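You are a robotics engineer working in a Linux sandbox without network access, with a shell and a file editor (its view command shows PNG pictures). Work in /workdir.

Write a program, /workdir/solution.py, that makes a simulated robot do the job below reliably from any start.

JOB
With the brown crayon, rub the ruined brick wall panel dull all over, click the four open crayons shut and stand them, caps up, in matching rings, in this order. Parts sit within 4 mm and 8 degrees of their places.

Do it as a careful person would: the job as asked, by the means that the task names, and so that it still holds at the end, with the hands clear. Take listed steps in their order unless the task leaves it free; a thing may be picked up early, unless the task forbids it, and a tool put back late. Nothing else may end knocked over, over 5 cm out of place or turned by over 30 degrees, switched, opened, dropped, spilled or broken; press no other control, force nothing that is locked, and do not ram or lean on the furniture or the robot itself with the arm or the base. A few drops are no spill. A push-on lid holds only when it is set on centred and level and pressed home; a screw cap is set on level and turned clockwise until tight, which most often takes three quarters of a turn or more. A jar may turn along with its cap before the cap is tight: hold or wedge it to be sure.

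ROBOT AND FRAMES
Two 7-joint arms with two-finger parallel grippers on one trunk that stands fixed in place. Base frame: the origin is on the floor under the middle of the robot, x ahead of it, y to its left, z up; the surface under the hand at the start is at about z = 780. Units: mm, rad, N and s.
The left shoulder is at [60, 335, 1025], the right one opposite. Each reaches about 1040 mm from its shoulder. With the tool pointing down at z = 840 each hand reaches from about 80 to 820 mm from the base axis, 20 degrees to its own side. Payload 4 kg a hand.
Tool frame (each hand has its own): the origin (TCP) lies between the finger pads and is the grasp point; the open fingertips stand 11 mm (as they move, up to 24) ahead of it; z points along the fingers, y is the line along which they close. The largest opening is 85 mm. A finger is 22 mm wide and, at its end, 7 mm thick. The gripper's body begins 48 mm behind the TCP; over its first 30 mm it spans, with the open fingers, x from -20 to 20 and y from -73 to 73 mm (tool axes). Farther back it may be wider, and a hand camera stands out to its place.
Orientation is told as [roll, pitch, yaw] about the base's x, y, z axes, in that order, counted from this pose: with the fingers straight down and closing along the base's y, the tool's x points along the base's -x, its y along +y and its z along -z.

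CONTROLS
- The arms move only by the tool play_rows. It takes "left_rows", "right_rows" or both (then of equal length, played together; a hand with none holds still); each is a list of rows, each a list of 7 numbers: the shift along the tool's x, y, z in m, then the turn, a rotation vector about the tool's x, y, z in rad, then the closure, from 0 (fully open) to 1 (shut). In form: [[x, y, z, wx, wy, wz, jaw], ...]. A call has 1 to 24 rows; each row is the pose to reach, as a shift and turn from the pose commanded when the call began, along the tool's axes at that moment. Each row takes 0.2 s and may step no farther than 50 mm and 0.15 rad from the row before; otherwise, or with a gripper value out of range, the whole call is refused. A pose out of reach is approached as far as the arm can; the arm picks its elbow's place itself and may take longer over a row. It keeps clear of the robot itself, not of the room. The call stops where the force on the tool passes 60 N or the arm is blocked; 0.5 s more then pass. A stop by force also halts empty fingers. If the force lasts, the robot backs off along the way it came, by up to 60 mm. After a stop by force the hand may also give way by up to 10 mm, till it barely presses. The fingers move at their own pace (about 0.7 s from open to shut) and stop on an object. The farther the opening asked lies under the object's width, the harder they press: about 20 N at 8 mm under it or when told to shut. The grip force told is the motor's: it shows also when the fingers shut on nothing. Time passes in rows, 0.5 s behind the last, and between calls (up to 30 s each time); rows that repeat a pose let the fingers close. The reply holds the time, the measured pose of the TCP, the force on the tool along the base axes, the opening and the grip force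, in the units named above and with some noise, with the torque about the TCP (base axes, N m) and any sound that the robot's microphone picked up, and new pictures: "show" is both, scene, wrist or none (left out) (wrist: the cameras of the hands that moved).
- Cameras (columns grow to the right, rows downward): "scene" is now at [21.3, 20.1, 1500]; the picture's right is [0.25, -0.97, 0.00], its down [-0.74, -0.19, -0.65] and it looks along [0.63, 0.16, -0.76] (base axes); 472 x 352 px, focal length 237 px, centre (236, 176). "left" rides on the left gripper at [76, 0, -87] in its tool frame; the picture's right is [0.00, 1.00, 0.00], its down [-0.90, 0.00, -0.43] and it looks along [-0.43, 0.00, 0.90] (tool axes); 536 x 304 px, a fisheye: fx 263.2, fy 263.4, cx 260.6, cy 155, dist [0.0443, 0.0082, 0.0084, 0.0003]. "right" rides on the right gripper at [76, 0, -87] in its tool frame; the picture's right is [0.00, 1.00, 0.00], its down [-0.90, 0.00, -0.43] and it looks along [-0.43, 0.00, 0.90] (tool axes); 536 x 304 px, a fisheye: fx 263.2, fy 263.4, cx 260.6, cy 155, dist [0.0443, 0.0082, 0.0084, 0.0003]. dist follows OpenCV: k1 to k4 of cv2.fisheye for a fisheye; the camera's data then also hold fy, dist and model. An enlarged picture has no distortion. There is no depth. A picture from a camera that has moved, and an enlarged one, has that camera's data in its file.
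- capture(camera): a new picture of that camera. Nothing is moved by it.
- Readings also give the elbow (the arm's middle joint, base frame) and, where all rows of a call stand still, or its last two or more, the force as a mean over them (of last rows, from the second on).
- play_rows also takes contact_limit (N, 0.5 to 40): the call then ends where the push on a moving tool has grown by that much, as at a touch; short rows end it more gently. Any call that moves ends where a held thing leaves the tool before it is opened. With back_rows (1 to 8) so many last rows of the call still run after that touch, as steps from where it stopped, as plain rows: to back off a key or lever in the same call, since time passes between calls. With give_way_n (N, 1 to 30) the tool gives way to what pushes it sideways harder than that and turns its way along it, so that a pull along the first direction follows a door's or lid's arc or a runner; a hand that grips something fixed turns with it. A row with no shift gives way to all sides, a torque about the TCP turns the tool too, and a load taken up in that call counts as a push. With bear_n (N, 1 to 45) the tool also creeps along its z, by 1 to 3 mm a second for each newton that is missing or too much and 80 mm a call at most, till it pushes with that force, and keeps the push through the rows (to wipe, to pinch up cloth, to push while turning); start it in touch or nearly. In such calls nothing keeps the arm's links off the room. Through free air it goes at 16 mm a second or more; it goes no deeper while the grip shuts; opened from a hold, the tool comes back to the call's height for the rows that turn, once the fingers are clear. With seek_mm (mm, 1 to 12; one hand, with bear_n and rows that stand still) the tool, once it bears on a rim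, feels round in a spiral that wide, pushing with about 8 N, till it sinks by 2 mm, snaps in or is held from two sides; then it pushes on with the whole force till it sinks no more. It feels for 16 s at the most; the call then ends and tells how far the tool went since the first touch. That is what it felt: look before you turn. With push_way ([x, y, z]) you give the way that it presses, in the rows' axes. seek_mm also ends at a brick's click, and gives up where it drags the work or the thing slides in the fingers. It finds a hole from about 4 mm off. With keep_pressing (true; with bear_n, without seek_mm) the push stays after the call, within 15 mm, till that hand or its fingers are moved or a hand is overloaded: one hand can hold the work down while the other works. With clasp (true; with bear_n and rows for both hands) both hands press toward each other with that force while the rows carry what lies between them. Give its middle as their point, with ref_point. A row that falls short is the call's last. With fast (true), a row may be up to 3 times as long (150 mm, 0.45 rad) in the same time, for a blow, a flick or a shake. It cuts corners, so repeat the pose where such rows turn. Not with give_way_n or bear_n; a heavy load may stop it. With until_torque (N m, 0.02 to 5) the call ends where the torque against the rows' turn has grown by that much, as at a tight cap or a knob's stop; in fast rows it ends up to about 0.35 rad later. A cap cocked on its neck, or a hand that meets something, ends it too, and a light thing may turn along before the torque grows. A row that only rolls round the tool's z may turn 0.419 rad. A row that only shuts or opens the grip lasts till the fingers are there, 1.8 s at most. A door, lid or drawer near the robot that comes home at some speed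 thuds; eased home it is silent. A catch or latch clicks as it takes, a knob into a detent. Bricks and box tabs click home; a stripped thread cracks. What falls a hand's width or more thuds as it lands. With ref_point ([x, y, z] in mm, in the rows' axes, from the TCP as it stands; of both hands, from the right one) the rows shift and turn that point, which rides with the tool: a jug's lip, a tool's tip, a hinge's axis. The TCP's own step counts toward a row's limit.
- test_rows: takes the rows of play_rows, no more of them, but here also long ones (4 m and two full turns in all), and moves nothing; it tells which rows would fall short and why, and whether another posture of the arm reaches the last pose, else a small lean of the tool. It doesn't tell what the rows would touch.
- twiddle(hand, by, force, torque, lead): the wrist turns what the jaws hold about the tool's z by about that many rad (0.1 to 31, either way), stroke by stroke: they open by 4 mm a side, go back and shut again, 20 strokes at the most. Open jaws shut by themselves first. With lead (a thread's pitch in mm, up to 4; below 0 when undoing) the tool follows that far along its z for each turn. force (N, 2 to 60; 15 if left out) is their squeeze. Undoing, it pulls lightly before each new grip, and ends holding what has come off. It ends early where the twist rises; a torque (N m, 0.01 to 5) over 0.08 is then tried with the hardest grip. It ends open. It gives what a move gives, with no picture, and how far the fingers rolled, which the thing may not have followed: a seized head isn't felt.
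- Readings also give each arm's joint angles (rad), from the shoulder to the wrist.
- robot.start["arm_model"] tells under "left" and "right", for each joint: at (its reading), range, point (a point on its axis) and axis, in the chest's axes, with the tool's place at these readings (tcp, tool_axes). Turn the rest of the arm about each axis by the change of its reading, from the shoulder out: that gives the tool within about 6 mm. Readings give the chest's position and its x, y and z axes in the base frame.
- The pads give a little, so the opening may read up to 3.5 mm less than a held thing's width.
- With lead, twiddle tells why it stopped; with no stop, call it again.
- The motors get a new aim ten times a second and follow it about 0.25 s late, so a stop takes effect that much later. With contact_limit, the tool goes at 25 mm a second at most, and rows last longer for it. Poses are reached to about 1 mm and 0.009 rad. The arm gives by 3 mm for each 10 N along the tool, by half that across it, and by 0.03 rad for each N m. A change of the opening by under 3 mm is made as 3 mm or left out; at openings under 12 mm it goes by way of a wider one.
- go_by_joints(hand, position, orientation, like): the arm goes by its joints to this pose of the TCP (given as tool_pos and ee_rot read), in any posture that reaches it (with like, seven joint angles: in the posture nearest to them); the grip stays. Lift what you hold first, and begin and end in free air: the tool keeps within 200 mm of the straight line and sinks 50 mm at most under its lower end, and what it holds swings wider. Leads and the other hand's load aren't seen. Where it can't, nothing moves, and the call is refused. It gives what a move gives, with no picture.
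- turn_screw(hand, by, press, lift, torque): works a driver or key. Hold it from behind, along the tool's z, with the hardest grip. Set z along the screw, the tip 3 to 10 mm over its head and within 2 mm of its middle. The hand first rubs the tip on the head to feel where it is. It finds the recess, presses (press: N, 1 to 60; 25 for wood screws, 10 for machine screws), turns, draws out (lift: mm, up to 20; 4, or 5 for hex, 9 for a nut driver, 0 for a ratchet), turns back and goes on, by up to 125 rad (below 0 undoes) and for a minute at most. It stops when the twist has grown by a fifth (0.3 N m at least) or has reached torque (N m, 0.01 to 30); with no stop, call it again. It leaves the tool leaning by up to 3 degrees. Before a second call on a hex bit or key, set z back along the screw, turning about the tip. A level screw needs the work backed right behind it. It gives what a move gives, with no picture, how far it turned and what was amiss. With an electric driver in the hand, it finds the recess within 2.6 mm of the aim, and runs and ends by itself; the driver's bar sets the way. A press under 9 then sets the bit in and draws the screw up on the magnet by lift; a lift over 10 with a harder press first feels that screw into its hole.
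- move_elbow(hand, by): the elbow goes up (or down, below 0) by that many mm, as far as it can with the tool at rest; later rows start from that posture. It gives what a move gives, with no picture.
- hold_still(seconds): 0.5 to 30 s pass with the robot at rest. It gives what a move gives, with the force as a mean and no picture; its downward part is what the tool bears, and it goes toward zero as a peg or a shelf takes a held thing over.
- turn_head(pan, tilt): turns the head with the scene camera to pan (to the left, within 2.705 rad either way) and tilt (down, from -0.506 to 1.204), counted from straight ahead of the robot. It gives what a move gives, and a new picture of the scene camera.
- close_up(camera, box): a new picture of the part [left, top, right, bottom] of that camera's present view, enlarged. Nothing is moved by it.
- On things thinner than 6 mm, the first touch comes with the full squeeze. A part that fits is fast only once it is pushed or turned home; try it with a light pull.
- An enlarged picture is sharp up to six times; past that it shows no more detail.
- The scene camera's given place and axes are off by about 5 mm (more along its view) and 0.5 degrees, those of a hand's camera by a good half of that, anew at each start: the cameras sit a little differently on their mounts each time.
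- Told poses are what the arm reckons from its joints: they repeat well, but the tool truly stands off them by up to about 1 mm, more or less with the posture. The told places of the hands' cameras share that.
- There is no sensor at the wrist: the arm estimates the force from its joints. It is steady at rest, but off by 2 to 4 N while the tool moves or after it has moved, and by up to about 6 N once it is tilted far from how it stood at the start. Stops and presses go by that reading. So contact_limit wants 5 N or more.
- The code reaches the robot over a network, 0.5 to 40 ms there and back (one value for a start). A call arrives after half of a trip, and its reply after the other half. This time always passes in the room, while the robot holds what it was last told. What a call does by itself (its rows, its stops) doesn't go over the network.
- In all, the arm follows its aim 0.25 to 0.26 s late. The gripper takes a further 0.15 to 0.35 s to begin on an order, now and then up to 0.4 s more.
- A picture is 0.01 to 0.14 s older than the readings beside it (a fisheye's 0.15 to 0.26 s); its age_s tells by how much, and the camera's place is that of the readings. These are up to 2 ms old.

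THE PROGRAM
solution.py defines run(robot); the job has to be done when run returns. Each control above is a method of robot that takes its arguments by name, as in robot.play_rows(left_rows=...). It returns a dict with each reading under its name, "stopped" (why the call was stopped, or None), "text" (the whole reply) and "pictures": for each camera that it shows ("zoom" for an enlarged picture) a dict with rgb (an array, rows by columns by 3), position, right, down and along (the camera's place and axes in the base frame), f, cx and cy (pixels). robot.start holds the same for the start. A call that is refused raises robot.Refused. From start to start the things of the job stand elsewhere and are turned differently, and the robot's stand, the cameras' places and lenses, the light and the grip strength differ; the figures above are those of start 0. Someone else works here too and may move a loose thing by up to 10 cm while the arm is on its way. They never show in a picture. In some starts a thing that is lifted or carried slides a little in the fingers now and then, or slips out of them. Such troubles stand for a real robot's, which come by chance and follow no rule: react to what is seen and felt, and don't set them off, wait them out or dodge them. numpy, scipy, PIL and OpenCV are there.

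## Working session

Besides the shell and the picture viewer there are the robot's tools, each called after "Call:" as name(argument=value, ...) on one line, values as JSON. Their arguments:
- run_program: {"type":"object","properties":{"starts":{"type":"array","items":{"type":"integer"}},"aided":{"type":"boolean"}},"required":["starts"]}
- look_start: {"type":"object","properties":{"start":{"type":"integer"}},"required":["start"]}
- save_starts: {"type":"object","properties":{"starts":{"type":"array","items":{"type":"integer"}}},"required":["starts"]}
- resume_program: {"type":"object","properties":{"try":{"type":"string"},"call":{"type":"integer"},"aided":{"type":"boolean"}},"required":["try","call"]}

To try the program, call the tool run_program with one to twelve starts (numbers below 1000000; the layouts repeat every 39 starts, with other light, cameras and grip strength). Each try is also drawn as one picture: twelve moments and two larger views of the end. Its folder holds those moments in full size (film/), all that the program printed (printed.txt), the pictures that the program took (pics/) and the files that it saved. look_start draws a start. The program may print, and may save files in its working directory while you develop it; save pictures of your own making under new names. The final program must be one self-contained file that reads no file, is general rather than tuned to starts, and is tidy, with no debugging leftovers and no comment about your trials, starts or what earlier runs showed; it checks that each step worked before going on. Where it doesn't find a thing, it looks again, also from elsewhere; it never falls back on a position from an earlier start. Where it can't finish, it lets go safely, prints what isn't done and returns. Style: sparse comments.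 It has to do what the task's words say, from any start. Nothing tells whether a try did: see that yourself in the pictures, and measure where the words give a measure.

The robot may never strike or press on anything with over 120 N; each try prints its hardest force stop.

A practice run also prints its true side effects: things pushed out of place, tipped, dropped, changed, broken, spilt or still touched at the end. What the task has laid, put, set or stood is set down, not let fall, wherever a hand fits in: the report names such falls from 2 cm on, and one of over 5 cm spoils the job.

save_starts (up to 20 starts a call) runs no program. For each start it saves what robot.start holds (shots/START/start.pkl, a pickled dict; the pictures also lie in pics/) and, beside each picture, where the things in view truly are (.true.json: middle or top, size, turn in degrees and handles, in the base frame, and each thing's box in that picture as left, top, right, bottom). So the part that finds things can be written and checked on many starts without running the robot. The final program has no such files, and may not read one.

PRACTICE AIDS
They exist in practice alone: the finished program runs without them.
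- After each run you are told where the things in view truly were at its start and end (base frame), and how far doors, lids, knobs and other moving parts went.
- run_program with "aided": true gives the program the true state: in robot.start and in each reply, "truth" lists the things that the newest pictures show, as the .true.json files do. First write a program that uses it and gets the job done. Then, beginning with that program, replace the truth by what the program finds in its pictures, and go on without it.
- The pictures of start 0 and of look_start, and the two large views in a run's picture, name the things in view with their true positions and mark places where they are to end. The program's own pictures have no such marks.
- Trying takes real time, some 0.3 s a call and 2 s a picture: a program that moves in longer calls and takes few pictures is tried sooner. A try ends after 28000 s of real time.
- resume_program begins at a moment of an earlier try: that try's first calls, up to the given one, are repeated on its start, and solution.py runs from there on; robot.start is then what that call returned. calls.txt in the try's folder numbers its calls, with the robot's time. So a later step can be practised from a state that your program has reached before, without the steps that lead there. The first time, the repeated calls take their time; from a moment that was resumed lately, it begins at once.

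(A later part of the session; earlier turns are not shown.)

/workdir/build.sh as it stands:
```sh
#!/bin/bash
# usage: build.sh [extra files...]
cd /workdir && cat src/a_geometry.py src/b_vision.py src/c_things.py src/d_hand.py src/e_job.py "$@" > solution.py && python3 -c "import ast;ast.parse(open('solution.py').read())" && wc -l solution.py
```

```bash
cd /workdir; sed -n 250,420p src/b_vision.py
```

```text
    return 0.4 * np.mean(scores) + 0.4 * min(scores) + 0.2 * scores[-1]


def rod_outline(rod, eye, hidden=(0, 0)):
    """The rod's silhouette and the border of its white barrel, apart from a hidden stretch."""
    near, side = facing(rod, eye)
    s, radius = np.array([(s, r) for a, b, r, _ in rod.sections for s in np.arange(a + 3, b - 2, 2.5)
                          if not hidden[0] < s < hidden[1]]).reshape(-1, 2).T
    lean = (radius / (near @ (eye - rod.centre)))[:, None]
    parts = [(rod.at(s) + radius[:, None] * (way * side * np.sqrt(1 - lean ** 2) + lean * near),
              np.tile(way * side, (len(s), 1)), np.tile(1.2 * rod.axis, (len(s), 1))) for way in (1, -1)]
    arcs = [(s, way, radius - 0.8) for s, way, radius in rod.ends]
    arcs += [(s, 0, radius) for s, _, radius in rod.marks]
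    for s, way, radius in arcs:
        if not hidden[0] < s < hidden[1]:
            points, runs = end_arc(rod, eye, s, way, radius, np.linspace(-0.6, 0.6, 5))
            parts.append((points, np.tile(rod.axis, (5, 1)), 0.7 * runs))
    return [np.vstack(column) for column in zip(*parts)]


def flank_contrasts(view, rod, width, hidden):
    """For each section in view: the step in colour across the weaker of its two flanks."""
    _, side = facing(rod, view.eye)
    found = []
    for a, b, radius, _ in rod.sections:
        s = visible(view, rod, a + 1.5, b - 1.5, hidden)
        if len(s):
            across = np.outer([1, -1], radius + width * np.array([-1, -0.5, 0.5, 1]))
            colours = np.sqrt(view.sample(view.rgb, rod.at(s)[:, None, None] + across[..., None] * side))
            steps = np.linalg.norm(colours[:, :, :2] - colours[:, :, :1:-1], axis=-1)
            found.append(np.tanh(steps / 0.15).mean((0, 2)).min())
    return found


def fit_held(held, p, R, views, search=True):
    """Where a rod sits in the fingers of the hand at p, R; the first view is that hand's own."""
    def pinch(rod):
        return (PAD_MIDDLE - rod.centre) @ rod.axis

    def posed(rod, x):
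        """x: slide, sink and tip between the pads, then shift and swing across them."""
        sink = np.cross(rod.axis, Y)
        axis = turn((x[2] * Y + x[4] * sink) / 50) @ rod.axis
        return replace(rod, axis=axis, centre=rod.at(pinch(rod)) + x[1] * sink + x[3] * Y + (x[0] - pinch(rod)) * axis)

    def behind(rod, clear):
        s = pinch(rod)
        return (-99, s + clear) if rod.axis[0] > 0 else (s - clear, 99)

    def hidden(rod, view):
        if view is views[0] and rod.kind != 'cap':
            return pinch(rod) - 12, pinch(rod) + 12
        return behind(rod, 9 if view is views[0] else 12)

    def score(x, rod, width):
        rod = posed(rod, x)
        seen = rod.carried(R, p)
        coloured = [value for view in views for tint, value in section_scores(view, seen, width, behind(rod, 12))
                    if tint != 'white']
        marks = [value for view in views for value in mark_scores(view, seen, width, behind(rod, 12))]
        return np.mean([np.mean(values) for values in (coloured or [0.0], marks) if values])

    def guide(x, width):
        rod = posed(held, [*x, 0, 0])
        flanks = [value for view in views for value in flank_contrasts(view, rod.carried(R, p), width, behind(rod, 14))]
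        return (score([*x, 0, 0], held, max(width, 1.5)) + 0.7 * np.mean(flanks or [0.0])
                - 0.01 * np.linalg.norm(x * np.array([0.5, 1, 0.5] if stereo else [0.5, 3, 1.5])))

    stereo = len(views) > 1
    if search:
        held = replace(held, centre=held.centre * [1, 0, 1], axis=unit(held.axis * [1, 0, 1]))
        starts = itertools.product(range(-18, 19, 3), (-6, -3, 0, 3, 6) if stereo else (0,), range(-20, 21, 5))
        starts = sorted(starts, key=lambda x: -guide(x, 3.0))
        _, x = max((climb(lambda x: guide(x, 1.5), x, [1.5, 1.5, 3], 3) for x in starts[:3] + [(0, 0, 0)]),
                   key=lambda t: t[0])
        held = posed(held, [*x, 0, 0])
    x, _ = fit_edges(views, lambda x, v: rod_outline(posed(held, x).carried(R, p), v.eye, hidden(held, v)),
                     [2.0, 2.0, 2.0, 1.5, 1.0] if stereo else [2.0, 0.7, 1.0, 0.7, 0.7], (2.5, 1.8, 1.2),
                     lambda view: np.sqrt(view.rgb))
    return score(x, held, 1.5), posed(held, x)


def standing_likeness(view, crayon):
    """How well the part of the crayon above the stand matches the view, near where it was let go."""
    def score(x):
        rod = replace(crayon, centre=crayon.centre + x)
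        return np.mean([value for _, value in section_scores(view, rod, 2.0, (-99, -15))] or [0.0])

    return climb(score, [0, 0, 0], [2, 2, 2], 2)[0]


def groove_side(view, cap):
    """Above zero where the picture shows the groove by the end that the axis points to."""
    near, side = facing(cap, view.eye)
    angles = np.linspace(-1.0, 1.0, 15)
    ring = RADIUS * (np.cos(angles)[:, None] * near + np.sin(angles)[:, None] * side)
    depths = []
    for way in (1, -1):
        s = way * np.arange(12.0, 18.6, 0.125)
        light = np.log(view.sample(view.rgb, cap.at(s)[:, None] + ring).sum(-1) + 0.05)
        dip = np.minimum(light[:-16], light[16:]) - light[8:-8]
        depths.append(np.median(dip, axis=1).max())
    return depths[0] - depths[1]


def lying_places(view, area, model):
    """Places and headings at which the model's sections best match the picture, as seen from above."""
    grid = level_grid(area, MAT + RADIUS, 2.0)
    shades = {tint: view.shade(tint, grid) for *_, tint in model.sections}
    patch = level_grid((-84, 85, -84, 85), 0.0, 2.0)
    headings = np.radians(np.arange(0, 180, 10) if model.kind == 'cap' else np.arange(0, 360, 4))
    matches = []
    for heading in headings:
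        s, t = patch @ level(heading), np.abs(patch @ level(heading + math.pi / 2))
        scores = []
        for a, b, radius, tint in model.sections:
            beyond = np.abs(s - (a + b) / 2) - (b - a) / 2
            outside = np.maximum(beyond, t - radius)
            on, off = outside < -0.5, (outside > 1.5) & (outside < 6) & ((beyond < 0) | (model.kind == 'cap'))
            kernel = on / on.sum() - (0.2 if tint == 'white' else 1.5) * off / off.sum()
            scores.append(cv2.filter2D(shades[tint], -1, kernel, borderType=cv2.BORDER_CONSTANT))
        matches.append((np.mean(scores, 0) + np.min(scores, 0)) / 2)
    best, which = np.max(matches, 0), np.argmax(matches, 0)
    return [(grid[k], headings[which[k]]) for k in peaks(best, 7)]


def find_rods(view, area, colour, kind, panel=None):
    """Likely resting places of that crayon or cap within the area, each with its score."""
    def posed(spot, height, axis):
        z = (PANEL_TOP if panel and panel.holds(spot) else view.floor(spot)) + height
        return Rod(colour, kind, spot + (view.eye - spot) * (z - spot[2]) / (view.eye[2] - spot[2]), axis)

    def nudged(rod, x):
        along = X if rod.upright else rod.axis
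        return replace(rod, centre=rod.centre + x[0] * along + x[1] * np.cross(UP, along),
                       axis=turn(x[2] / rod.span[1] * UP) @ rod.axis)

    rods = [posed(spot, RADIUS, way * level(heading)) for spot, heading in lying_places(view, area, Rod(colour, kind, X, X))
            for way in ((1,) if kind == 'cap' else (1, -1))]
    if kind == 'cap':
        rods += [posed(spot, CAP_HALF, -UP) for spot in view.spots(colour, MAT + CAP_HALF, 15, area, 14)]
    found = []
    for rod in rods:
        def rough(x):
            return likeness(view, nudged(rod, x), 3.0)

        _, x = climb(rough, max(([s, 0, 0] for s in range(-10, 11, 2)), key=rough), [2] * 3, 2)
        score, x = climb(lambda x: sum(likeness(view, nudged(rod, x), m) for m in (0.7, 2)) / 2, x, [1] * 3, 3)
        rod = nudged(rod, x)
        if kind == 'cap' and not rod.upright:
            score -= max(barrel_beyond(view, rod, way) for way in (1, -1))
            if groove_side(view, rod) < 0:
                rod.axis = -rod.axis
        found.append((score, rod))
    return found


def barrel_beyond(view, cap, way):
    """Above zero where a would-be cap runs on into a white barrel with a coloured far end."""
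    white = view.shade('white', cap.at(way * np.linspace(28, 70, 15)) + RADIUS * UP).mean()
    far = view.shade(cap.colour, cap.at(way * np.linspace(75, 120, 15)) + RADIUS * UP).mean()
    return ramp(white, 0.5, 0.75) * ramp(far, 0.05, 0.2)
```

```bash
cd /workdir; cp -r src bak/src_1025; ./build.sh dev/log.py
```

```text
1775 solution.py
```

Call:
run_program(starts=[156,157,158,159,160,161,162,163], aided=true)

```text
start 156: the program ran to its end; ended at 1598 s after 823 calls; force stops 0; side effects: none; picture: runs/038_start156/film.png
truly, at the start (base frame, mm): brown crayon middle [530.0, -4.0, 794.0], turned -128.0 degrees; ruined brick wall panel middle [664.0, 55.0, 790.0], turned -104.0 degrees; crayon stand middle [660.0, 295.0, 810.0], turned -90.0 degrees; red crayon middle [555.0, 265.0, 794.0], turned 0.0 degrees; green crayon middle [500.0, 265.0, 794.0], turned 0.0 degrees; yellow crayon middle [775.0, -70.0, 794.0], turned 0.0 degrees; red crayon cap middle [630.0, 190.0, 794.0], turned 90.0 degrees; brown crayon cap middle [630.0, -90.0, 806.0], turned -90.0 degrees; green crayon cap middle [515.0, 140.0, 794.0], turned 90.0 degrees; yellow crayon cap middle [700.0, -60.0, 794.0], turned 90.0 degrees; green crayon stick middle [500.0, 226.0, 794.0], slid to 14.0 (shut 0.0, open 28.0); red crayon stick middle [555.0, 226.0, 794.0], slid to 14.0 (shut 0.0, open 28.0); green crayon twist knob middle [500.0, 317.0, 794.0], turned to 630.0 degrees (shut 0.0, open 1260.0); red crayon twist knob middle [555.0, 317.0, 794.0], turned to 630.0 degrees (shut 0.0, open 1260.0); brown crayon twist knob middle [497.0, -44.0, 794.0], turned to 1260.0 degrees (shut 0.0, open 1260.0); wet paste panel middle [520.0, -225.0, 782.0],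 turned -96.0 degrees
truly, at the end (base frame, mm): brown crayon middle [637.0, 271.0, 856.0], turned 5.0 degrees; ruined brick wall panel middle [664.0, 55.0, 790.0], turned -104.0 degrees; crayon stand middle [661.0, 297.0, 810.0], turned -90.0 degrees; red crayon middle [636.0, 321.0, 856.0], turned 94.0 degrees; green crayon middle [686.0, 322.0, 856.0], turned 96.0 degrees; yellow crayon middle [686.0, 271.0, 856.0], turned 35.0 degrees; red crayon cap middle [636.0, 321.0, 911.0], turned -105.0 degrees; brown crayon cap middle [637.0, 271.0, 911.0], turned 30.0 degrees; green crayon cap middle [686.0, 322.0, 911.0], turned -106.0 degrees; yellow crayon cap middle [686.0, 271.0, 911.0], turned -107.0 degrees; wet paste panel middle [520.0, -225.0, 782.0], turned -96.0 degrees; heat tool switch middle [596.0, -441.0, 840.0], slid to 0.0 (shut 0.0, open 14.0); heat tool middle [599.0, -424.0, 807.0], turned -102.0 degrees; brown crayon stick middle [637.0, 271.0, 908.0], slid to 27.5 (shut 0.0, open 28.0); red crayon stick middle [636.0, 321.0, 895.0], slid to 14.0 (shut 0.0, open 28.0); glazed brick panel middle [525.0, 430.0, 782.0], turned -85.0 degrees
truly, parts that move: green crayon stick slides from 0 (shut) to 28 (open) mm: 14 at the start, 14 to 14 on the way, 14 at the end; red crayon stick slides from 0 (shut) to 28 (open) mm: 14 at the start, 14 to 14 on the way, 14 at the end; green crayon twist knob turns from 0 (shut) to 1260 (open) degrees: 630 at the start, 630 to 630 on the way, 630 at the end; red crayon twist knob turns from 0 (shut) to 1260 (open) degrees: 630 at the start, 630 to 630 on the way, 630 at the end; brown crayon twist knob turns from 0 (shut) to 1260 (open) degrees: 1260 at the start, 1238.1 to 1260 on the way, 1238.1 at the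 end; heat tool switch slides from 0 (shut) to 14 (open) mm: 0 at the start, 0 to 0 on the way, 0 at the end; brown crayon stick slides from 0 (shut) to 28 (open) mm: 28 at the start, 27.5 to 28 on the way, 27.5 at the end; yellow crayon twist knob turns from 0 (shut) to 1260 (open) degrees: 630 at the start, 630 to 630 on the way, 630 at the end
Done.

start 157: the program ran to its end; ended at 1552 s after 779 calls; force stops 0; side effects: none; picture: runs/038_start157/film.png
truly, at the start (base frame, mm): brown crayon middle [530.0, -54.0, 794.0], turned -128.0 degrees; ruined brick wall panel middle [664.0, 5.0, 790.0], turned -104.0 degrees; crayon stand middle [660.0, 245.0, 810.0], turned -90.0 degrees; red crayon middle [555.0, 215.0, 794.0], turned 0.0 degrees; green crayon middle [500.0, 215.0, 794.0], turned 0.0 degrees; yellow crayon middle [775.0, -120.0, 794.0], turned 0.0 degrees; red crayon cap middle [630.0, 140.0, 794.0], turned 90.0 degrees; brown crayon cap middle [630.0, -140.0, 806.0], turned -90.0 degrees; green crayon cap middle [515.0, 90.0, 794.0], turned 90.0 degrees; yellow crayon cap middle [700.0, -110.0, 794.0], turned 90.0 degrees; green crayon stick middle [500.0, 176.0, 794.0], slid to 14.0 (shut 0.0, open 28.0); green crayon twist knob middle [500.0, 267.0, 794.0], turned to 630.0 degrees (shut 0.0, open 1260.0); red crayon stick middle [555.0, 176.0, 794.0], slid to 14.0 (shut 0.0, open 28.0); red crayon twist knob middle [555.0, 267.0, 794.0], turned to 630.0 degrees (shut 0.0, open 1260.0); wet paste panel middle [520.0, -275.0, 782.0], turned -96.0 degrees; glazed brick panel middle [525.0, 380.0, 782.0], turned -85.0 degrees
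truly, at the end (base frame, mm): brown crayon middle [635.0, 221.0, 856.0], turned 6.0 degrees; ruined brick wall panel middle [664.0, 5.0, 790.0], turned -104.0 degrees; crayon stand middle [661.0, 245.0, 810.0], turned -90.0 degrees; red crayon middle [635.0, 270.0, 856.0], turned 94.0 degrees; green crayon middle [685.0, 270.0, 856.0], turned 97.0 degrees; yellow crayon middle [685.0, 220.0, 856.0], turned 94.0 degrees; red crayon cap middle [635.0, 270.0, 911.0], turned -106.0 degrees; brown crayon cap middle [635.0, 221.0, 911.0], turned 37.0 degrees; green crayon cap middle [685.0, 270.0, 911.0], turned -106.0 degrees; yellow crayon cap middle [685.0, 220.0, 911.0], turned -105.0 degrees; wet paste panel middle [520.0, -275.0, 782.0], turned -96.0 degrees; heat tool switch middle [595.0, -491.0, 840.0], slid to 0.0 (shut 0.0, open 14.0); heat tool middle [599.0, -474.0, 807.0], turned -102.0 degrees; red crayon stick middle [635.0, 270.0, 895.0], slid to 14.0 (shut 0.0, open 28.0); brown crayon stick middle [635.0, 221.0, 909.0], slid to 27.8 (shut 0.0, open 28.0); glazed brick panel middle [525.0, 380.0, 782.0], turned -85.0 degrees
truly, parts that move: green crayon stick slides from 0 (shut) to 28 (open) mm: 14 at the start, 14 to 14 on the way, 14 at the end; green crayon twist knob turns from 0 (shut) to 1260 (open) degrees: 630 at the start, 630 to 630 on the way, 630 at the end; red crayon stick slides from 0 (shut) to 28 (open) mm: 14 at the start, 14 to 14 on the way, 14 at the end; red crayon twist knob turns from 0 (shut) to 1260 (open) degrees: 630 at the start, 630 to 630 on the way, 630 at the end; heat tool switch slides from 0 (shut) to 14 (open) mm: 0 at the start, 0 to 0 on the way, 0 at the end; brown crayon twist knob turns from 0 (shut) to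 1260 (open) degrees: 1260 at the start, 1251.7 to 1260 on the way, 1251.7 at the end; brown crayon stick slides from 0 (shut) to 28 (open) mm: 28 at the start, 27.8 to 28 on the way, 27.8 at the end; yellow crayon twist knob turns from 0 (shut) to 1260 (open) degrees: 630 at the start, 630 to 630 on the way, 630 at the end
Done.

start 158: the program ran to its end; ended at 1590 s after 804 calls; force stops 0; side effects: none; picture: runs/038_start158/film.png
truly, at the start (base frame, mm): brown crayon middle [579.0, -204.0, 794.0], turned -128.0 degrees; ruined brick wall panel middle [713.0, -145.0, 790.0], turned -104.0 degrees; crayon stand middle [710.0, 95.0, 810.0], turned -90.0 degrees; red crayon middle [605.0, 65.0, 794.0], turned 0.0 degrees; green crayon middle [550.0, 65.0, 794.0], turned 0.0 degrees; yellow crayon middle [825.0, -270.0, 794.0], turned 0.0 degrees; red crayon cap middle [680.0, -10.0, 794.0], turned 90.0 degrees; brown crayon cap middle [680.0, -290.0, 806.0], turned -90.0 degrees; green crayon cap middle [565.0, -60.0, 794.0], turned 90.0 degrees; yellow crayon cap middle [750.0, -260.0, 794.0], turned 90.0 degrees; green crayon stick middle [550.0, 26.0, 794.0], slid to 14.0 (shut 0.0, open 28.0); green crayon twist knob middle [550.0, 117.0, 794.0], turned to 630.0 degrees (shut 0.0, open 1260.0); red crayon stick middle [605.0, 26.0, 794.0], slid to 14.0 (shut 0.0, open 28.0); red crayon twist knob middle [605.0, 117.0, 794.0], turned to 630.0 degrees (shut 0.0, open 1260.0); brown crayon twist knob middle [547.0, -244.0, 794.0], turned to 1260.0 degrees (shut 0.0, open 1260.0); glazed brick panel middle [575.0, 230.0, 782.0], turned -85.0 degrees
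truly, at the end (base frame, mm): brown crayon middle [686.0, 69.0, 856.0], turned 5.0 degrees; ruined brick wall panel middle [714.0, -146.0, 790.0], turned -104.0 degrees; crayon stand middle [710.0, 94.0, 810.0], turned -90.0 degrees; red crayon middle [685.0, 119.0, 856.0], turned 94.0 degrees; green crayon middle [735.0, 119.0, 856.0], turned 95.0 degrees; yellow crayon middle [735.0, 69.0, 856.0], turned 93.0 degrees; red crayon cap middle [685.0, 119.0, 911.0], turned -107.0 degrees; brown crayon cap middle [686.0, 69.0, 911.0], turned 52.0 degrees; green crayon cap middle [735.0, 119.0, 911.0], turned -106.0 degrees; yellow crayon cap middle [735.0, 69.0, 911.0], turned -107.0 degrees; blank grey board middle [565.0, 380.0, 781.0], turned -93.0 degrees; wet paste panel middle [570.0, -425.0, 782.0], turned -96.0 degrees; glazed brick panel middle [575.0, 230.0, 782.0], turned -85.0 degrees; blank grey board middle [655.0, 385.0, 781.0], turned -86.0 degrees; backing board middle [670.0, 245.0, 781.0], turned -94.0 degrees; red crayon stick middle [685.0, 119.0, 895.0], slid to 14.0 (shut 0.0, open 28.0)
truly, parts that move: green crayon stick slides from 0 (shut) to 28 (open) mm: 14 at the start, 14 to 14 on the way, 14 at the end; green crayon twist knob turns from 0 (shut) to 1260 (open) degrees: 630 at the start, 630 to 630 on the way, 630 at the end; red crayon stick slides from 0 (shut) to 28 (open) mm: 14 at the start, 14 to 14 on the way, 14 at the end; red crayon twist knob turns from 0 (shut) to 1260 (open) degrees: 630 at the start, 630 to 630 on the way, 630 at the end; brown crayon twist knob turns from 0 (shut) to 1260 (open) degrees: 1260 at the start, 1250.4 to 1260 on the way, 1250.4 at the end; brown crayon stick slides from 0 (shut) to 28 (open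) mm: 28 at the start, 27.8 to 28 on the way, 27.8 at the end; white crayon twist knob turns from 0 (shut) to 1260 (open) degrees: 630 at the start, 630 to 630 on the way, 630 at the end; yellow crayon twist knob turns from 0 (shut) to 1260 (open) degrees: 630 at the start, 630 to 630 on the way, 630 at the end
Done.

start 159: the program ran to its end; ended at 1570 s after 805 calls; force stops 0; side effects: none; picture: runs/038_start159/film.png
truly, at the start (base frame, mm): brown crayon middle [529.0, -154.0, 794.0], turned -128.0 degrees; ruined brick wall panel middle [663.0, -95.0, 790.0], turned -104.0 degrees; crayon stand middle [660.0, 145.0, 810.0], turned -90.0 degrees; red crayon middle [555.0, 115.0, 794.0], turned 0.0 degrees; green crayon middle [500.0, 115.0, 794.0], turned 0.0 degrees; yellow crayon middle [775.0, -220.0, 794.0], turned 0.0 degrees; red crayon cap middle [630.0, 40.0, 794.0], turned 90.0 degrees; brown crayon cap middle [630.0, -240.0, 806.0], turned -90.0 degrees; green crayon cap middle [515.0, -10.0, 794.0], turned 90.0 degrees; yellow crayon cap middle [700.0, -210.0, 794.0], turned 90.0 degrees; brown crayon twist knob middle [497.0, -194.0, 794.0], turned to 1260.0 degrees (shut 0.0, open 1260.0); green crayon twist knob middle [500.0, 167.0, 794.0], turned to 630.0 degrees (shut 0.0, open 1260.0); green crayon stick middle [500.0, 76.0, 794.0], slid to 14.0 (shut 0.0, open 28.0); red crayon twist knob middle [555.0, 167.0, 794.0], turned to 630.0 degrees (shut 0.0, open 1260.0); red crayon stick middle [555.0, 76.0, 794.0], slid to 14.0 (shut 0.0, open 28.0); wet paste panel middle [520.0, -375.0, 782.0], turned -96.0 degrees
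truly, at the end (base frame, mm): brown crayon middle [636.0, 121.0, 856.0], turned 9.0 degrees; ruined brick wall panel middle [664.0, -95.0, 790.0], turned -104.0 degrees; crayon stand middle [660.0, 146.0, 810.0], turned -90.0 degrees; red crayon middle [636.0, 171.0, 856.0], turned 95.0 degrees; green crayon middle [685.0, 171.0, 856.0], turned 93.0 degrees; yellow crayon middle [685.0, 121.0, 856.0], turned 61.0 degrees; red crayon cap middle [636.0, 171.0, 911.0], turned -104.0 degrees; brown crayon cap middle [636.0, 121.0, 911.0], turned 49.0 degrees; green crayon cap middle [685.0, 171.0, 911.0], turned -106.0 degrees; yellow crayon cap middle [685.0, 121.0, 911.0], turned -107.0 degrees; wet paste panel middle [520.0, -375.0, 782.0], turned -96.0 degrees; glazed brick panel middle [525.0, 280.0, 782.0], turned -85.0 degrees; blank grey board middle [515.0, 430.0, 781.0], turned -93.0 degrees; red crayon stick middle [636.0, 171.0, 895.0], slid to 14.0 (shut 0.0, open 28.0); heat tool middle [599.0, -574.0, 807.0], turned -102.0 degrees; brown crayon stick middle [636.0, 121.0, 908.0], slid to 27.4 (shut 0.0, open 28.0)
truly, parts that move: brown crayon twist knob turns from 0 (shut) to 1260 (open) degrees: 1260 at the start, 1231.4 to 1260 on the way, 1231.4 at the end; green crayon twist knob turns from 0 (shut) to 1260 (open) degrees: 630 at the start, 630 to 630 on the way, 630 at the end; green crayon stick slides from 0 (shut) to 28 (open) mm: 14 at the start, 14 to 14 on the way, 14 at the end; red crayon twist knob turns from 0 (shut) to 1260 (open) degrees: 630 at the start, 630 to 630 on the way, 630 at the end; red crayon stick slides from 0 (shut) to 28 (open) mm: 14 at the start, 14 to 14 on the way, 14 at the end; brown crayon stick slides from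 0 (shut) to 28 (open) mm: 28 at the start, 27.4 to 28 on the way, 27.4 at the end; yellow crayon twist knob turns from 0 (shut) to 1260 (open) degrees: 630 at the start, 630 to 630 on the way, 630 at the end; yellow crayon stick slides from 0 (shut) to 28 (open) mm: 14 at the start, 14 to 14 on the way, 14 at the end
Done.

start 160: the program ran to its end; ended at 1624 s after 838 calls; force stops 0; side effects: none; picture: runs/038_start160/film.png
truly, at the start (base frame, mm): brown crayon middle [529.0, -204.0, 794.0], turned -128.0 degrees; ruined brick wall panel middle [663.0, -145.0, 790.0], turned -104.0 degrees; crayon stand middle [660.0, 95.0, 810.0], turned -90.0 degrees; red crayon middle [555.0, 65.0, 794.0], turned 0.0 degrees; green crayon middle [500.0, 65.0, 794.0], turned 0.0 degrees; yellow crayon middle [775.0, -270.0, 794.0], turned 0.0 degrees; red crayon cap middle [630.0, -10.0, 794.0], turned 90.0 degrees; brown crayon cap middle [630.0, -290.0, 806.0], turned -90.0 degrees; green crayon cap middle [515.0, -60.0, 794.0], turned 90.0 degrees; yellow crayon cap middle [700.0, -260.0, 794.0], turned 90.0 degrees; green crayon twist knob middle [500.0, 117.0, 794.0], turned to 630.0 degrees (shut 0.0, open 1260.0); red crayon twist knob middle [555.0, 117.0, 794.0], turned to 630.0 degrees (shut 0.0, open 1260.0); green crayon stick middle [500.0, 26.0, 794.0], slid to 14.0 (shut 0.0, open 28.0); red crayon stick middle [555.0, 26.0, 794.0], slid to 14.0 (shut 0.0, open 28.0); glazed brick panel middle [525.0, 230.0, 782.0], turned -85.0 degrees; brown crayon twist knob middle [497.0, -244.0, 794.0], turned to 1260.0 degrees (shut 0.0, open 1260.0)
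truly, at the end (base frame, mm): brown crayon middle [636.0, 70.0, 856.0], turned 6.0 degrees; ruined brick wall panel middle [589.0, -123.0, 790.0], turned -104.0 degrees; crayon stand middle [661.0, 95.0, 810.0], turned -90.0 degrees; red crayon middle [636.0, 120.0, 856.0], turned 96.0 degrees; green crayon middle [685.0, 120.0, 856.0], turned 95.0 degrees; yellow crayon middle [686.0, 70.0, 856.0], turned 64.0 degrees; red crayon cap middle [636.0, 120.0, 911.0], turned -106.0 degrees; brown crayon cap middle [636.0, 70.0, 911.0], turned 86.0 degrees; green crayon cap middle [685.0, 120.0, 911.0], turned -104.0 degrees; yellow crayon cap middle [686.0, 70.0, 911.0], turned -104.0 degrees; wet paste panel middle [520.0, -425.0, 782.0], turned -96.0 degrees; blank grey board middle [515.0, 380.0, 781.0], turned -93.0 degrees; glazed brick panel middle [525.0, 230.0, 782.0], turned -85.0 degrees; paste spreader middle [525.0, 500.0, 784.0], turned -12.0 degrees; blank grey board middle [605.0, 385.0, 781.0], turned -86.0 degrees; red crayon stick middle [636.0, 120.0, 895.0], slid to 14.0 (shut 0.0, open 28.0)
truly, parts that move: green crayon twist knob turns from 0 (shut) to 1260 (open) degrees: 630 at the start, 630 to 630 on the way, 630 at the end; red crayon twist knob turns from 0 (shut) to 1260 (open) degrees: 630 at the start, 630 to 630 on the way, 630 at the end; green crayon stick slides from 0 (shut) to 28 (open) mm: 14 at the start, 14 to 14 on the way, 14 at the end; red crayon stick slides from 0 (shut) to 28 (open) mm: 14 at the start, 14 to 14 on the way, 14 at the end; brown crayon twist knob turns from 0 (shut) to 1260 (open) degrees: 1260 at the start, 1236.8 to 1260 on the way, 1236.8 at the end; brown crayon stick slides from 0 (shut) to 28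 (open) mm: 28 at the start, 27.5 to 28 on the way, 27.5 at the end; yellow crayon twist knob turns from 0 (shut) to 1260 (open) degrees: 630 at the start, 630 to 630 on the way, 630 at the end; yellow crayon stick slides from 0 (shut) to 28 (open) mm: 14 at the start, 14 to 14 on the way, 14 at the end
Done.

start 161: the program ran to its end; ended at 1549 s after 783 calls; force stops 0; side effects: none; picture: runs/038_start161/film.png
truly, at the start (base frame, mm): brown crayon middle [579.0, -154.0, 794.0], turned -128.0 degrees; ruined brick wall panel middle [713.0, -95.0, 790.0], turned -104.0 degrees; crayon stand middle [710.0, 145.0, 810.0], turned -90.0 degrees; red crayon middle [605.0, 115.0, 794.0], turned 0.0 degrees; green crayon middle [550.0, 115.0, 794.0], turned 0.0 degrees; yellow crayon middle [825.0, -220.0, 794.0], turned 0.0 degrees; red crayon cap middle [680.0, 40.0, 794.0], turned 90.0 degrees; brown crayon cap middle [680.0, -240.0, 806.0], turned -90.0 degrees; green crayon cap middle [565.0, -10.0, 794.0], turned 90.0 degrees; yellow crayon cap middle [750.0, -210.0, 794.0], turned 90.0 degrees; green crayon twist knob middle [550.0, 167.0, 794.0], turned to 630.0 degrees (shut 0.0, open 1260.0); green crayon stick middle [550.0, 76.0, 794.0], slid to 14.0 (shut 0.0, open 28.0); red crayon twist knob middle [605.0, 167.0, 794.0], turned to 630.0 degrees (shut 0.0, open 1260.0); red crayon stick middle [605.0, 76.0, 794.0], slid to 14.0 (shut 0.0, open 28.0); glazed brick panel middle [575.0, 280.0, 782.0], turned -85.0 degrees; brown crayon twist knob middle [547.0, -194.0, 794.0], turned to 1260.0 degrees (shut 0.0, open 1260.0)
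truly, at the end (base frame, mm): brown crayon middle [686.0, 122.0, 856.0], turned 5.0 degrees; ruined brick wall panel middle [714.0, -95.0, 790.0], turned -104.0 degrees; crayon stand middle [711.0, 146.0, 810.0], turned -90.0 degrees; red crayon middle [686.0, 170.0, 856.0], turned 98.0 degrees; green crayon middle [736.0, 171.0, 856.0], turned 94.0 degrees; yellow crayon middle [735.0, 121.0, 856.0], turned 96.0 degrees; red crayon cap middle [686.0, 170.0, 911.0], turned -104.0 degrees; brown crayon cap middle [685.0, 122.0, 911.0], turned 50.0 degrees; green crayon cap middle [736.0, 171.0, 911.0], turned -106.0 degrees; yellow crayon cap middle [735.0, 121.0, 911.0], turned -101.0 degrees; wet paste panel middle [570.0, -375.0, 782.0], turned -96.0 degrees; glazed brick panel middle [575.0, 280.0, 782.0], turned -85.0 degrees; blank grey board middle [565.0, 430.0, 781.0], turned -93.0 degrees; blank grey board middle [655.0, 435.0, 781.0], turned -86.0 degrees; backing board middle [670.0, 295.0, 781.0], turned -94.0 degrees; red crayon stick middle [686.0, 170.0, 895.0], slid to 14.0 (shut 0.0, open 28.0)
truly, parts that move: green crayon twist knob turns from 0 (shut) to 1260 (open) degrees: 630 at the start, 630 to 630 on the way, 630 at the end; green crayon stick slides from 0 (shut) to 28 (open) mm: 14 at the start, 14 to 14 on the way, 14 at the end; red crayon twist knob turns from 0 (shut) to 1260 (open) degrees: 630 at the start, 630 to 630 on the way, 630 at the end; red crayon stick slides from 0 (shut) to 28 (open) mm: 14 at the start, 14 to 14 on the way, 14 at the end; brown crayon twist knob turns from 0 (shut) to 1260 (open) degrees: 1260 at the start, 1242.3 to 1260 on the way, 1242.3 at the end; brown crayon stick slides from 0 (shut) to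 28 (open) mm: 28 at the start, 27.6 to 28 on the way, 27.6 at the end; yellow crayon twist knob turns from 0 (shut) to 1260 (open) degrees: 630 at the start, 630 to 630 on the way, 630 at the end; yellow crayon stick slides from 0 (shut) to 28 (open) mm: 14 at the start, 14 to 14 on the way, 14 at the end
Done.

start 162: the program ran to its end; ended at 1576 s after 815 calls; force stops 0; side effects: none; picture: runs/038_start162/film.png
truly, at the start (base frame, mm): brown crayon middle [579.0, -104.0, 794.0], turned -128.0 degrees; ruined brick wall panel middle [714.0, -45.0, 790.0], turned -104.0 degrees; crayon stand middle [710.0, 195.0, 810.0], turned -90.0 degrees; red crayon middle [605.0, 165.0, 794.0], turned 0.0 degrees; green crayon middle [550.0, 165.0, 794.0], turned 0.0 degrees; yellow crayon middle [825.0, -170.0, 794.0], turned 0.0 degrees; red crayon cap middle [680.0, 90.0, 794.0], turned 90.0 degrees; brown crayon cap middle [680.0, -190.0, 806.0], turned -90.0 degrees; green crayon cap middle [565.0, 40.0, 794.0], turned 90.0 degrees; yellow crayon cap middle [750.0, -160.0, 794.0], turned 90.0 degrees; green crayon stick middle [550.0, 126.0, 794.0], slid to 14.0 (shut 0.0, open 28.0); green crayon twist knob middle [550.0, 217.0, 794.0], turned to 630.0 degrees (shut 0.0, open 1260.0); red crayon stick middle [605.0, 126.0, 794.0], slid to 14.0 (shut 0.0, open 28.0); red crayon twist knob middle [605.0, 217.0, 794.0], turned to 630.0 degrees (shut 0.0, open 1260.0); glazed brick panel middle [575.0, 330.0, 782.0], turned -85.0 degrees; brown crayon twist knob middle [547.0, -144.0, 794.0], turned to 1260.0 degrees (shut 0.0, open 1260.0)
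truly, at the end (base frame, mm): brown crayon middle [685.0, 171.0, 856.0], turned 10.0 degrees; ruined brick wall panel middle [715.0, -46.0, 790.0], turned -104.0 degrees; crayon stand middle [710.0, 195.0, 810.0], turned -90.0 degrees; red crayon middle [686.0, 220.0, 856.0], turned 96.0 degrees; green crayon middle [736.0, 220.0, 856.0], turned 95.0 degrees; yellow crayon middle [735.0, 170.0, 856.0], turned 100.0 degrees; red crayon cap middle [686.0, 220.0, 911.0], turned -103.0 degrees; brown crayon cap middle [685.0, 171.0, 911.0], turned 50.0 degrees; green crayon cap middle [736.0, 220.0, 911.0], turned -105.0 degrees; yellow crayon cap middle [735.0, 170.0, 911.0], turned -92.0 degrees; wet paste panel middle [570.0, -325.0, 782.0], turned -96.0 degrees; glazed brick panel middle [575.0, 330.0, 782.0], turned -85.0 degrees; heat tool middle [649.0, -524.0, 807.0], turned -102.0 degrees; red crayon stick middle [686.0, 220.0, 895.0], slid to 14.0 (shut 0.0, open 28.0); blank grey board middle [565.0, 480.0, 781.0], turned -93.0 degrees; brown crayon stick middle [685.0, 171.0, 909.0], slid to 27.9 (shut 0.0, open 28.0)
truly, parts that move: green crayon stick slides from 0 (shut) to 28 (open) mm: 14 at the start, 14 to 14 on the way, 14 at the end; green crayon twist knob turns from 0 (shut) to 1260 (open) degrees: 630 at the start, 630 to 630 on the way, 630 at the end; red crayon stick slides from 0 (shut) to 28 (open) mm: 14 at the start, 14 to 14 on the way, 14 at the end; red crayon twist knob turns from 0 (shut) to 1260 (open) degrees: 630 at the start, 630 to 630 on the way, 630 at the end; brown crayon twist knob turns from 0 (shut) to 1260 (open) degrees: 1260 at the start, 1253.5 to 1260 on the way, 1253.5 at the end; heat tool switch slides from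 0 (shut) to 14 (open) mm: 0 at the start, 0 to 0 on the way, 0 at the end; brown crayon stick slides from 0 (shut) to 28 (open) mm: 28 at the start, 27.8 to 28 on the way, 27.9 at the end; yellow crayon twist knob turns from 0 (shut) to 1260 (open) degrees: 630 at the start, 630 to 630 on the way, 630 at the end
Trouble: the right hand did not get there: it fell short.
Done.

start 163: the program ran to its end; ended at 1562 s after 791 calls; force stops 0; side effects: none; picture: runs/038_start163/film.png
truly, at the start (base frame, mm): brown crayon middle [529.0, -104.0, 794.0], turned -128.0 degrees; ruined brick wall panel middle [664.0, -45.0, 790.0], turned -104.0 degrees; crayon stand middle [660.0, 195.0, 810.0], turned -90.0 degrees; red crayon middle [555.0, 165.0, 794.0], turned 0.0 degrees; green crayon middle [500.0, 165.0, 794.0], turned 0.0 degrees; yellow crayon middle [775.0, -170.0, 794.0], turned 0.0 degrees; red crayon cap middle [630.0, 90.0, 794.0], turned 90.0 degrees; brown crayon cap middle [630.0, -190.0, 806.0], turned -90.0 degrees; green crayon cap middle [515.0, 40.0, 794.0], turned 90.0 degrees; yellow crayon cap middle [700.0, -160.0, 794.0], turned 90.0 degrees; wet paste panel middle [520.0, -325.0, 782.0], turned -96.0 degrees; brown crayon twist knob middle [497.0, -144.0, 794.0], turned to 1260.0 degrees (shut 0.0, open 1260.0); green crayon twist knob middle [500.0, 217.0, 794.0], turned to 630.0 degrees (shut 0.0, open 1260.0); green crayon stick middle [500.0, 126.0, 794.0], slid to 14.0 (shut 0.0, open 28.0); red crayon twist knob middle [555.0, 217.0, 794.0], turned to 630.0 degrees (shut 0.0, open 1260.0); red crayon stick middle [555.0, 126.0, 794.0], slid to 14.0 (shut 0.0, open 28.0)
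truly, at the end (base frame, mm): brown crayon middle [636.0, 169.0, 856.0], turned 8.0 degrees; ruined brick wall panel middle [664.0, -46.0, 790.0], turned -104.0 degrees; crayon stand middle [661.0, 193.0, 810.0], turned -91.0 degrees; red crayon middle [636.0, 219.0, 856.0], turned 96.0 degrees; green crayon middle [685.0, 218.0, 856.0], turned 94.0 degrees; yellow crayon middle [685.0, 168.0, 856.0], turned 121.0 degrees; red crayon cap middle [636.0, 219.0, 911.0], turned -102.0 degrees; brown crayon cap middle [636.0, 169.0, 911.0], turned 46.0 degrees; green crayon cap middle [685.0, 218.0, 911.0], turned -106.0 degrees; yellow crayon cap middle [685.0, 168.0, 911.0], turned -105.0 degrees; wet paste panel middle [520.0, -325.0, 782.0], turned -96.0 degrees; heat tool middle [599.0, -524.0, 807.0], turned -102.0 degrees; red crayon stick middle [636.0, 219.0, 895.0], slid to 14.0 (shut 0.0, open 28.0); glazed brick panel middle [525.0, 330.0, 782.0], turned -85.0 degrees; brown crayon stick middle [636.0, 169.0, 908.0], slid to 27.3 (shut 0.0, open 28.0); blank grey board middle [515.0, 480.0, 781.0], turned -93.0 degrees
truly, parts that move: brown crayon twist knob turns from 0 (shut) to 1260 (open) degrees: 1260 at the start, 1230.4 to 1260 on the way, 1230.4 at the end; green crayon twist knob turns from 0 (shut) to 1260 (open) degrees: 630 at the start, 630 to 630 on the way, 630 at the end; green crayon stick slides from 0 (shut) to 28 (open) mm: 14 at the start, 14 to 14 on the way, 14 at the end; red crayon twist knob turns from 0 (shut) to 1260 (open) degrees: 630 at the start, 630 to 630 on the way, 630 at the end; red crayon stick slides from 0 (shut) to 28 (open) mm: 14 at the start, 14 to 14 on the way, 14 at the end; brown crayon stick slides from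 0 (shut) to 28 (open) mm: 28 at the start, 27.3 to 28 on the way, 27.3 at the end; yellow crayon twist knob turns from 0 (shut) to 1260 (open) degrees: 630 at the start, 630 to 630 on the way, 630 at the end; yellow crayon stick slides from 0 (shut) to 28 (open) mm: 14 at the start, 14 to 14 on the way, 14 at the end
Done.
```

```bash
cd /workdir; grep -H "redness\|skews\|Trouble\|SHORT\|tight" runs/038_*/dev.txt | cut -c1-330
```

```text
runs/038_start156/dev.txt:[41 100s] redness left (590, 20) [[35, 37, 39, 48, 42], [36, 30, 44, 52, 45], [31, 28, 44, 45, 52], [22, 31, 32, 38, 47], [30, 33, 32, 32, 33]]
runs/038_start156/dev.txt:[65 141s]   skews right 0.3 [[70.2, 3.7, 36.9, 17.7], [70.2, 3.7, 36.9, 5.3], [70.2, 3.7, 36.9, 29.8], [69.1, 3.7, 36.9, 41.4], [67.5, 3.7, 36.9, 38.9]]
runs/038_start156/dev.txt:[196 498s]   skews left 0.3 [[21.0, 15.6, 33.6, 17.6], [21.0, 30.1, 33.9, 5.1], [21.0, 6.7, 34.8, 29.7], [20.9, 3.7, 33.8, 34.7], [3.4, 0.6, 33.6, 38.4]]
runs/038_start156/dev.txt:[307 818s] redness left (590, 20) [[4, 6, 6, 8, 5], [6, 7, 9, 12, 8], [6, 10, 11, 12, 12], [8, 15, 16, 12, 11], [14, 17, 16, 16, 9]]
runs/038_start157/dev.txt:[38 95s] redness left (590, 20) [[35, 36, 39, 48, 42], [37, 31, 45, 53, 46], [32, 29, 45, 46, 53], [22, 30, 31, 39, 48], [30, 32, 31, 32, 34]]
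runs/038_start157/dev.txt:[62 136s]   skews right 0.3 [[74.3, 3.0, 36.4, 17.2], [74.0, 3.0, 36.4, 4.7], [72.4, 3.0, 36.4, 29.3], [70.6, 3.0, 36.4, 40.9], [66.5, 3.0, 36.4, 24.9]]
runs/038_start157/dev.txt:[193 495s]   skews left 0.3 [[18.8, 13.8, 34.2, 18.5], [18.8, 27.7, 34.3, 6.0], [18.8, 6.1, 35.8, 30.5], [18.8, 3.0, 34.3, 35.2], [2.9, 1.2, 34.2, 38.1]]
runs/038_start157/dev.txt:[304 817s] redness left (590, 20) [[5, 6, 7, 8, 6], [8, 8, 11, 14, 9], [7, 11, 13, 13, 13], [9, 16, 17, 13, 12], [15, 18, 16, 17, 10]]
runs/038_start158/dev.txt:[48 125s] redness right (670, -200) [[37, 38, 40, 49, 43], [37, 32, 46, 54, 47], [33, 29, 45, 47, 54], [23, 31, 32, 40, 49], [31, 33, 33, 33, 35]]
runs/038_start158/dev.txt:[72 164s]   skews right 0.3 [[68.1, 2.0, 37.7, 19.0], [68.1, 2.0, 37.7, 6.4], [67.9, 2.0, 37.7, 31.1], [66.5, 2.0, 37.7, 42.8], [64.9, 2.0, 37.7, 38.4]]
runs/038_start158/dev.txt:[203 523s]   skews left 0.3 [[19.2, 13.5, 33.9, 17.7], [19.2, 27.4, 34.1, 5.2], [19.2, 5.6, 35.4, 29.8], [19.2, 2.8, 34.0, 34.9], [2.9, 0.9, 33.9, 38.1]]
runs/038_start158/dev.txt:[316 852s] redness right (670, -200) [[6, 7, 7, 9, 6], [7, 8, 10, 13, 9], [7, 11, 12, 13, 13], [8, 15, 16, 13, 12], [15, 18, 16, 17, 10]]
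runs/038_start159/dev.txt:[36 88s] redness right (590, -150) [[34, 36, 38, 46, 40], [35, 30, 43, 51, 44], [31, 28, 43, 44, 51], [21, 30, 31, 37, 46], [29, 31, 31, 31, 32]]
runs/038_start159/dev.txt:[86 164s]   skews right 0.3 [[73.5, 2.7, 35.4, 16.2], [74.7, 2.7, 35.4, 3.8], [71.7, 2.7, 35.4, 28.3], [70.1, 2.7, 35.4, 39.9], [65.1, 2.7, 35.4, 25.1]]
runs/038_start159/dev.txt:[218 522s]   skews left 0.3 [[21.9, 15.5, 34.2, 17.0], [21.9, 29.2, 34.3, 4.6], [21.9, 7.6, 35.5, 29.1], [17.3, 3.5, 34.2, 35.9], [2.3, 1.2, 34.3, 38.9]]
runs/038_start159/dev.txt:[330 849s] redness right (590, -150) [[5, 6, 7, 8, 6], [6, 7, 10, 12, 8], [6, 11, 11, 12, 12], [8, 16, 16, 12, 11], [15, 17, 16, 16, 9]]
runs/038_start160/dev.txt:[40 100s] redness right (670, -200) [[37, 38, 41, 48, 43], [40, 32, 46, 53, 47], [33, 29, 42, 47, 53], [21, 27, 28, 37, 48], [26, 28, 28, 29, 35]]
runs/038_start160/dev.txt:[64 139s]   skews right 0.3 [[66.7, 4.5, 36.3, 17.5], [66.7, 4.5, 36.3, 5.0], [66.5, 4.5, 36.3, 29.7], [65.1, 4.5, 36.3, 41.3], [63.6, 4.5, 36.3, 37.0]]
runs/038_start160/dev.txt:[195 500s]   skews left 0.3 [[19.5, 14.4, 33.9, 19.3], [19.5, 28.4, 34.2, 6.9], [19.5, 6.2, 35.2, 31.3], [19.5, 3.3, 34.1, 34.9], [3.3, 0.9, 33.9, 38.6]]
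runs/038_start160/dev.txt:[307 830s] redness right (670, -200) [[6, 6, 7, 7, 6], [10, 7, 10, 12, 8], [7, 10, 8, 12, 11], [6, 11, 12, 10, 10], [10, 13, 11, 12, 9]]
runs/038_start161/dev.txt:[35 89s] redness right (670, -200) [[36, 38, 40, 49, 42], [36, 31, 44, 52, 45], [32, 28, 43, 46, 52], [21, 28, 29, 37, 47], [28, 30, 31, 32, 33]]
runs/038_start161/dev.txt:[59 128s]   skews right 0.3 [[75.2, 4.0, 36.3, 17.3], [74.0, 4.0, 36.3, 4.8], [73.3, 4.0, 36.3, 29.4], [71.5, 4.0, 36.3, 41.0], [66.5, 4.0, 36.3, 26.1]]
runs/038_start161/dev.txt:[190 483s]   skews left 0.3 [[22.6, 16.1, 34.4, 17.9], [22.6, 30.0, 34.5, 5.5], [22.6, 8.0, 35.8, 29.9], [18.7, 4.0, 34.5, 36.2], [2.9, 1.4, 34.5, 39.5]]
runs/038_start161/dev.txt:[303 818s] redness right (670, -200) [[6, 8, 8, 10, 7], [7, 8, 10, 13, 9], [7, 10, 11, 13, 12], [8, 14, 14, 12, 11], [13, 16, 16, 16, 10]]
runs/038_start162/dev.txt:[36 88s] redness right (590, -20) [[36, 38, 40, 49, 42], [38, 32, 46, 54, 47], [33, 31, 46, 47, 53], [23, 32, 32, 38, 48], [31, 33, 32, 32, 34]]
runs/038_start162/dev.txt:[61 128s]   skews right 0.3 [[73.4, 2.8, 36.8, 17.8], [72.2, 2.8, 36.7, 5.3], [71.6, 2.8, 36.8, 29.9], [69.9, 2.8, 36.8, 41.5], [64.7, 2.8, 36.8, 24.2]]
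runs/038_start162/dev.txt:[192 484s]   skews left 0.3 [[22.5, 16.4, 34.2, 17.1], [22.5, 30.2, 34.3, 4.7], [22.5, 8.3, 35.5, 29.2], [18.0, 3.9, 34.2, 36.0], [2.5, 1.2, 34.2, 39.3]]
runs/038_start162/dev.txt:[304 812s] redness right (590, -20) [[6, 8, 7, 10, 7], [8, 8, 12, 15, 10], [7, 13, 13, 13, 13], [9, 17, 16, 12, 11], [15, 18, 16, 16, 8]]
runs/038_start162/dev.txt:[396 942s] SHORT right at [ 820.8 -171.8  838.6] for [369.4  50.  835.9] q [ 0.2  1.4 -0.1  0.   0.2  1.5  1.4] ['g', 'cap', 'bring_within_reach', 'g', 'lay', 'travel']
runs/038_start162/dev.txt:Trouble: the right hand did not get there: it fell short.
runs/038_start163/dev.txt:[35 89s] redness right (590, -20) [[33, 35, 37, 45, 39], [35, 30, 43, 50, 44], [31, 29, 44, 45, 52], [22, 30, 32, 38, 47], [30, 33, 32, 32, 34]]
runs/038_start163/dev.txt:[59 127s]   skews right 0.3 [[74.5, 3.4, 37.1, 18.0], [74.4, 3.4, 37.1, 5.5], [72.7, 3.4, 37.1, 30.0], [71.0, 3.4, 37.1, 41.6], [65.6, 3.4, 37.1, 25.3]]
runs/038_start163/dev.txt:[190 486s]   skews left 0.3 [[21.3, 15.9, 34.4, 18.9], [21.3, 30.1, 34.7, 6.4], [21.3, 7.4, 35.5, 30.9], [20.6, 4.3, 34.6, 35.4], [3.8, 1.4, 34.4, 39.5]]
runs/038_start163/dev.txt:[302 812s] redness right (590, -20) [[2, 3, 4, 5, 3], [5, 6, 8, 10, 7], [5, 10, 11, 11, 11], [8, 15, 16, 12, 10], [15, 17, 16, 16, 9]]
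```

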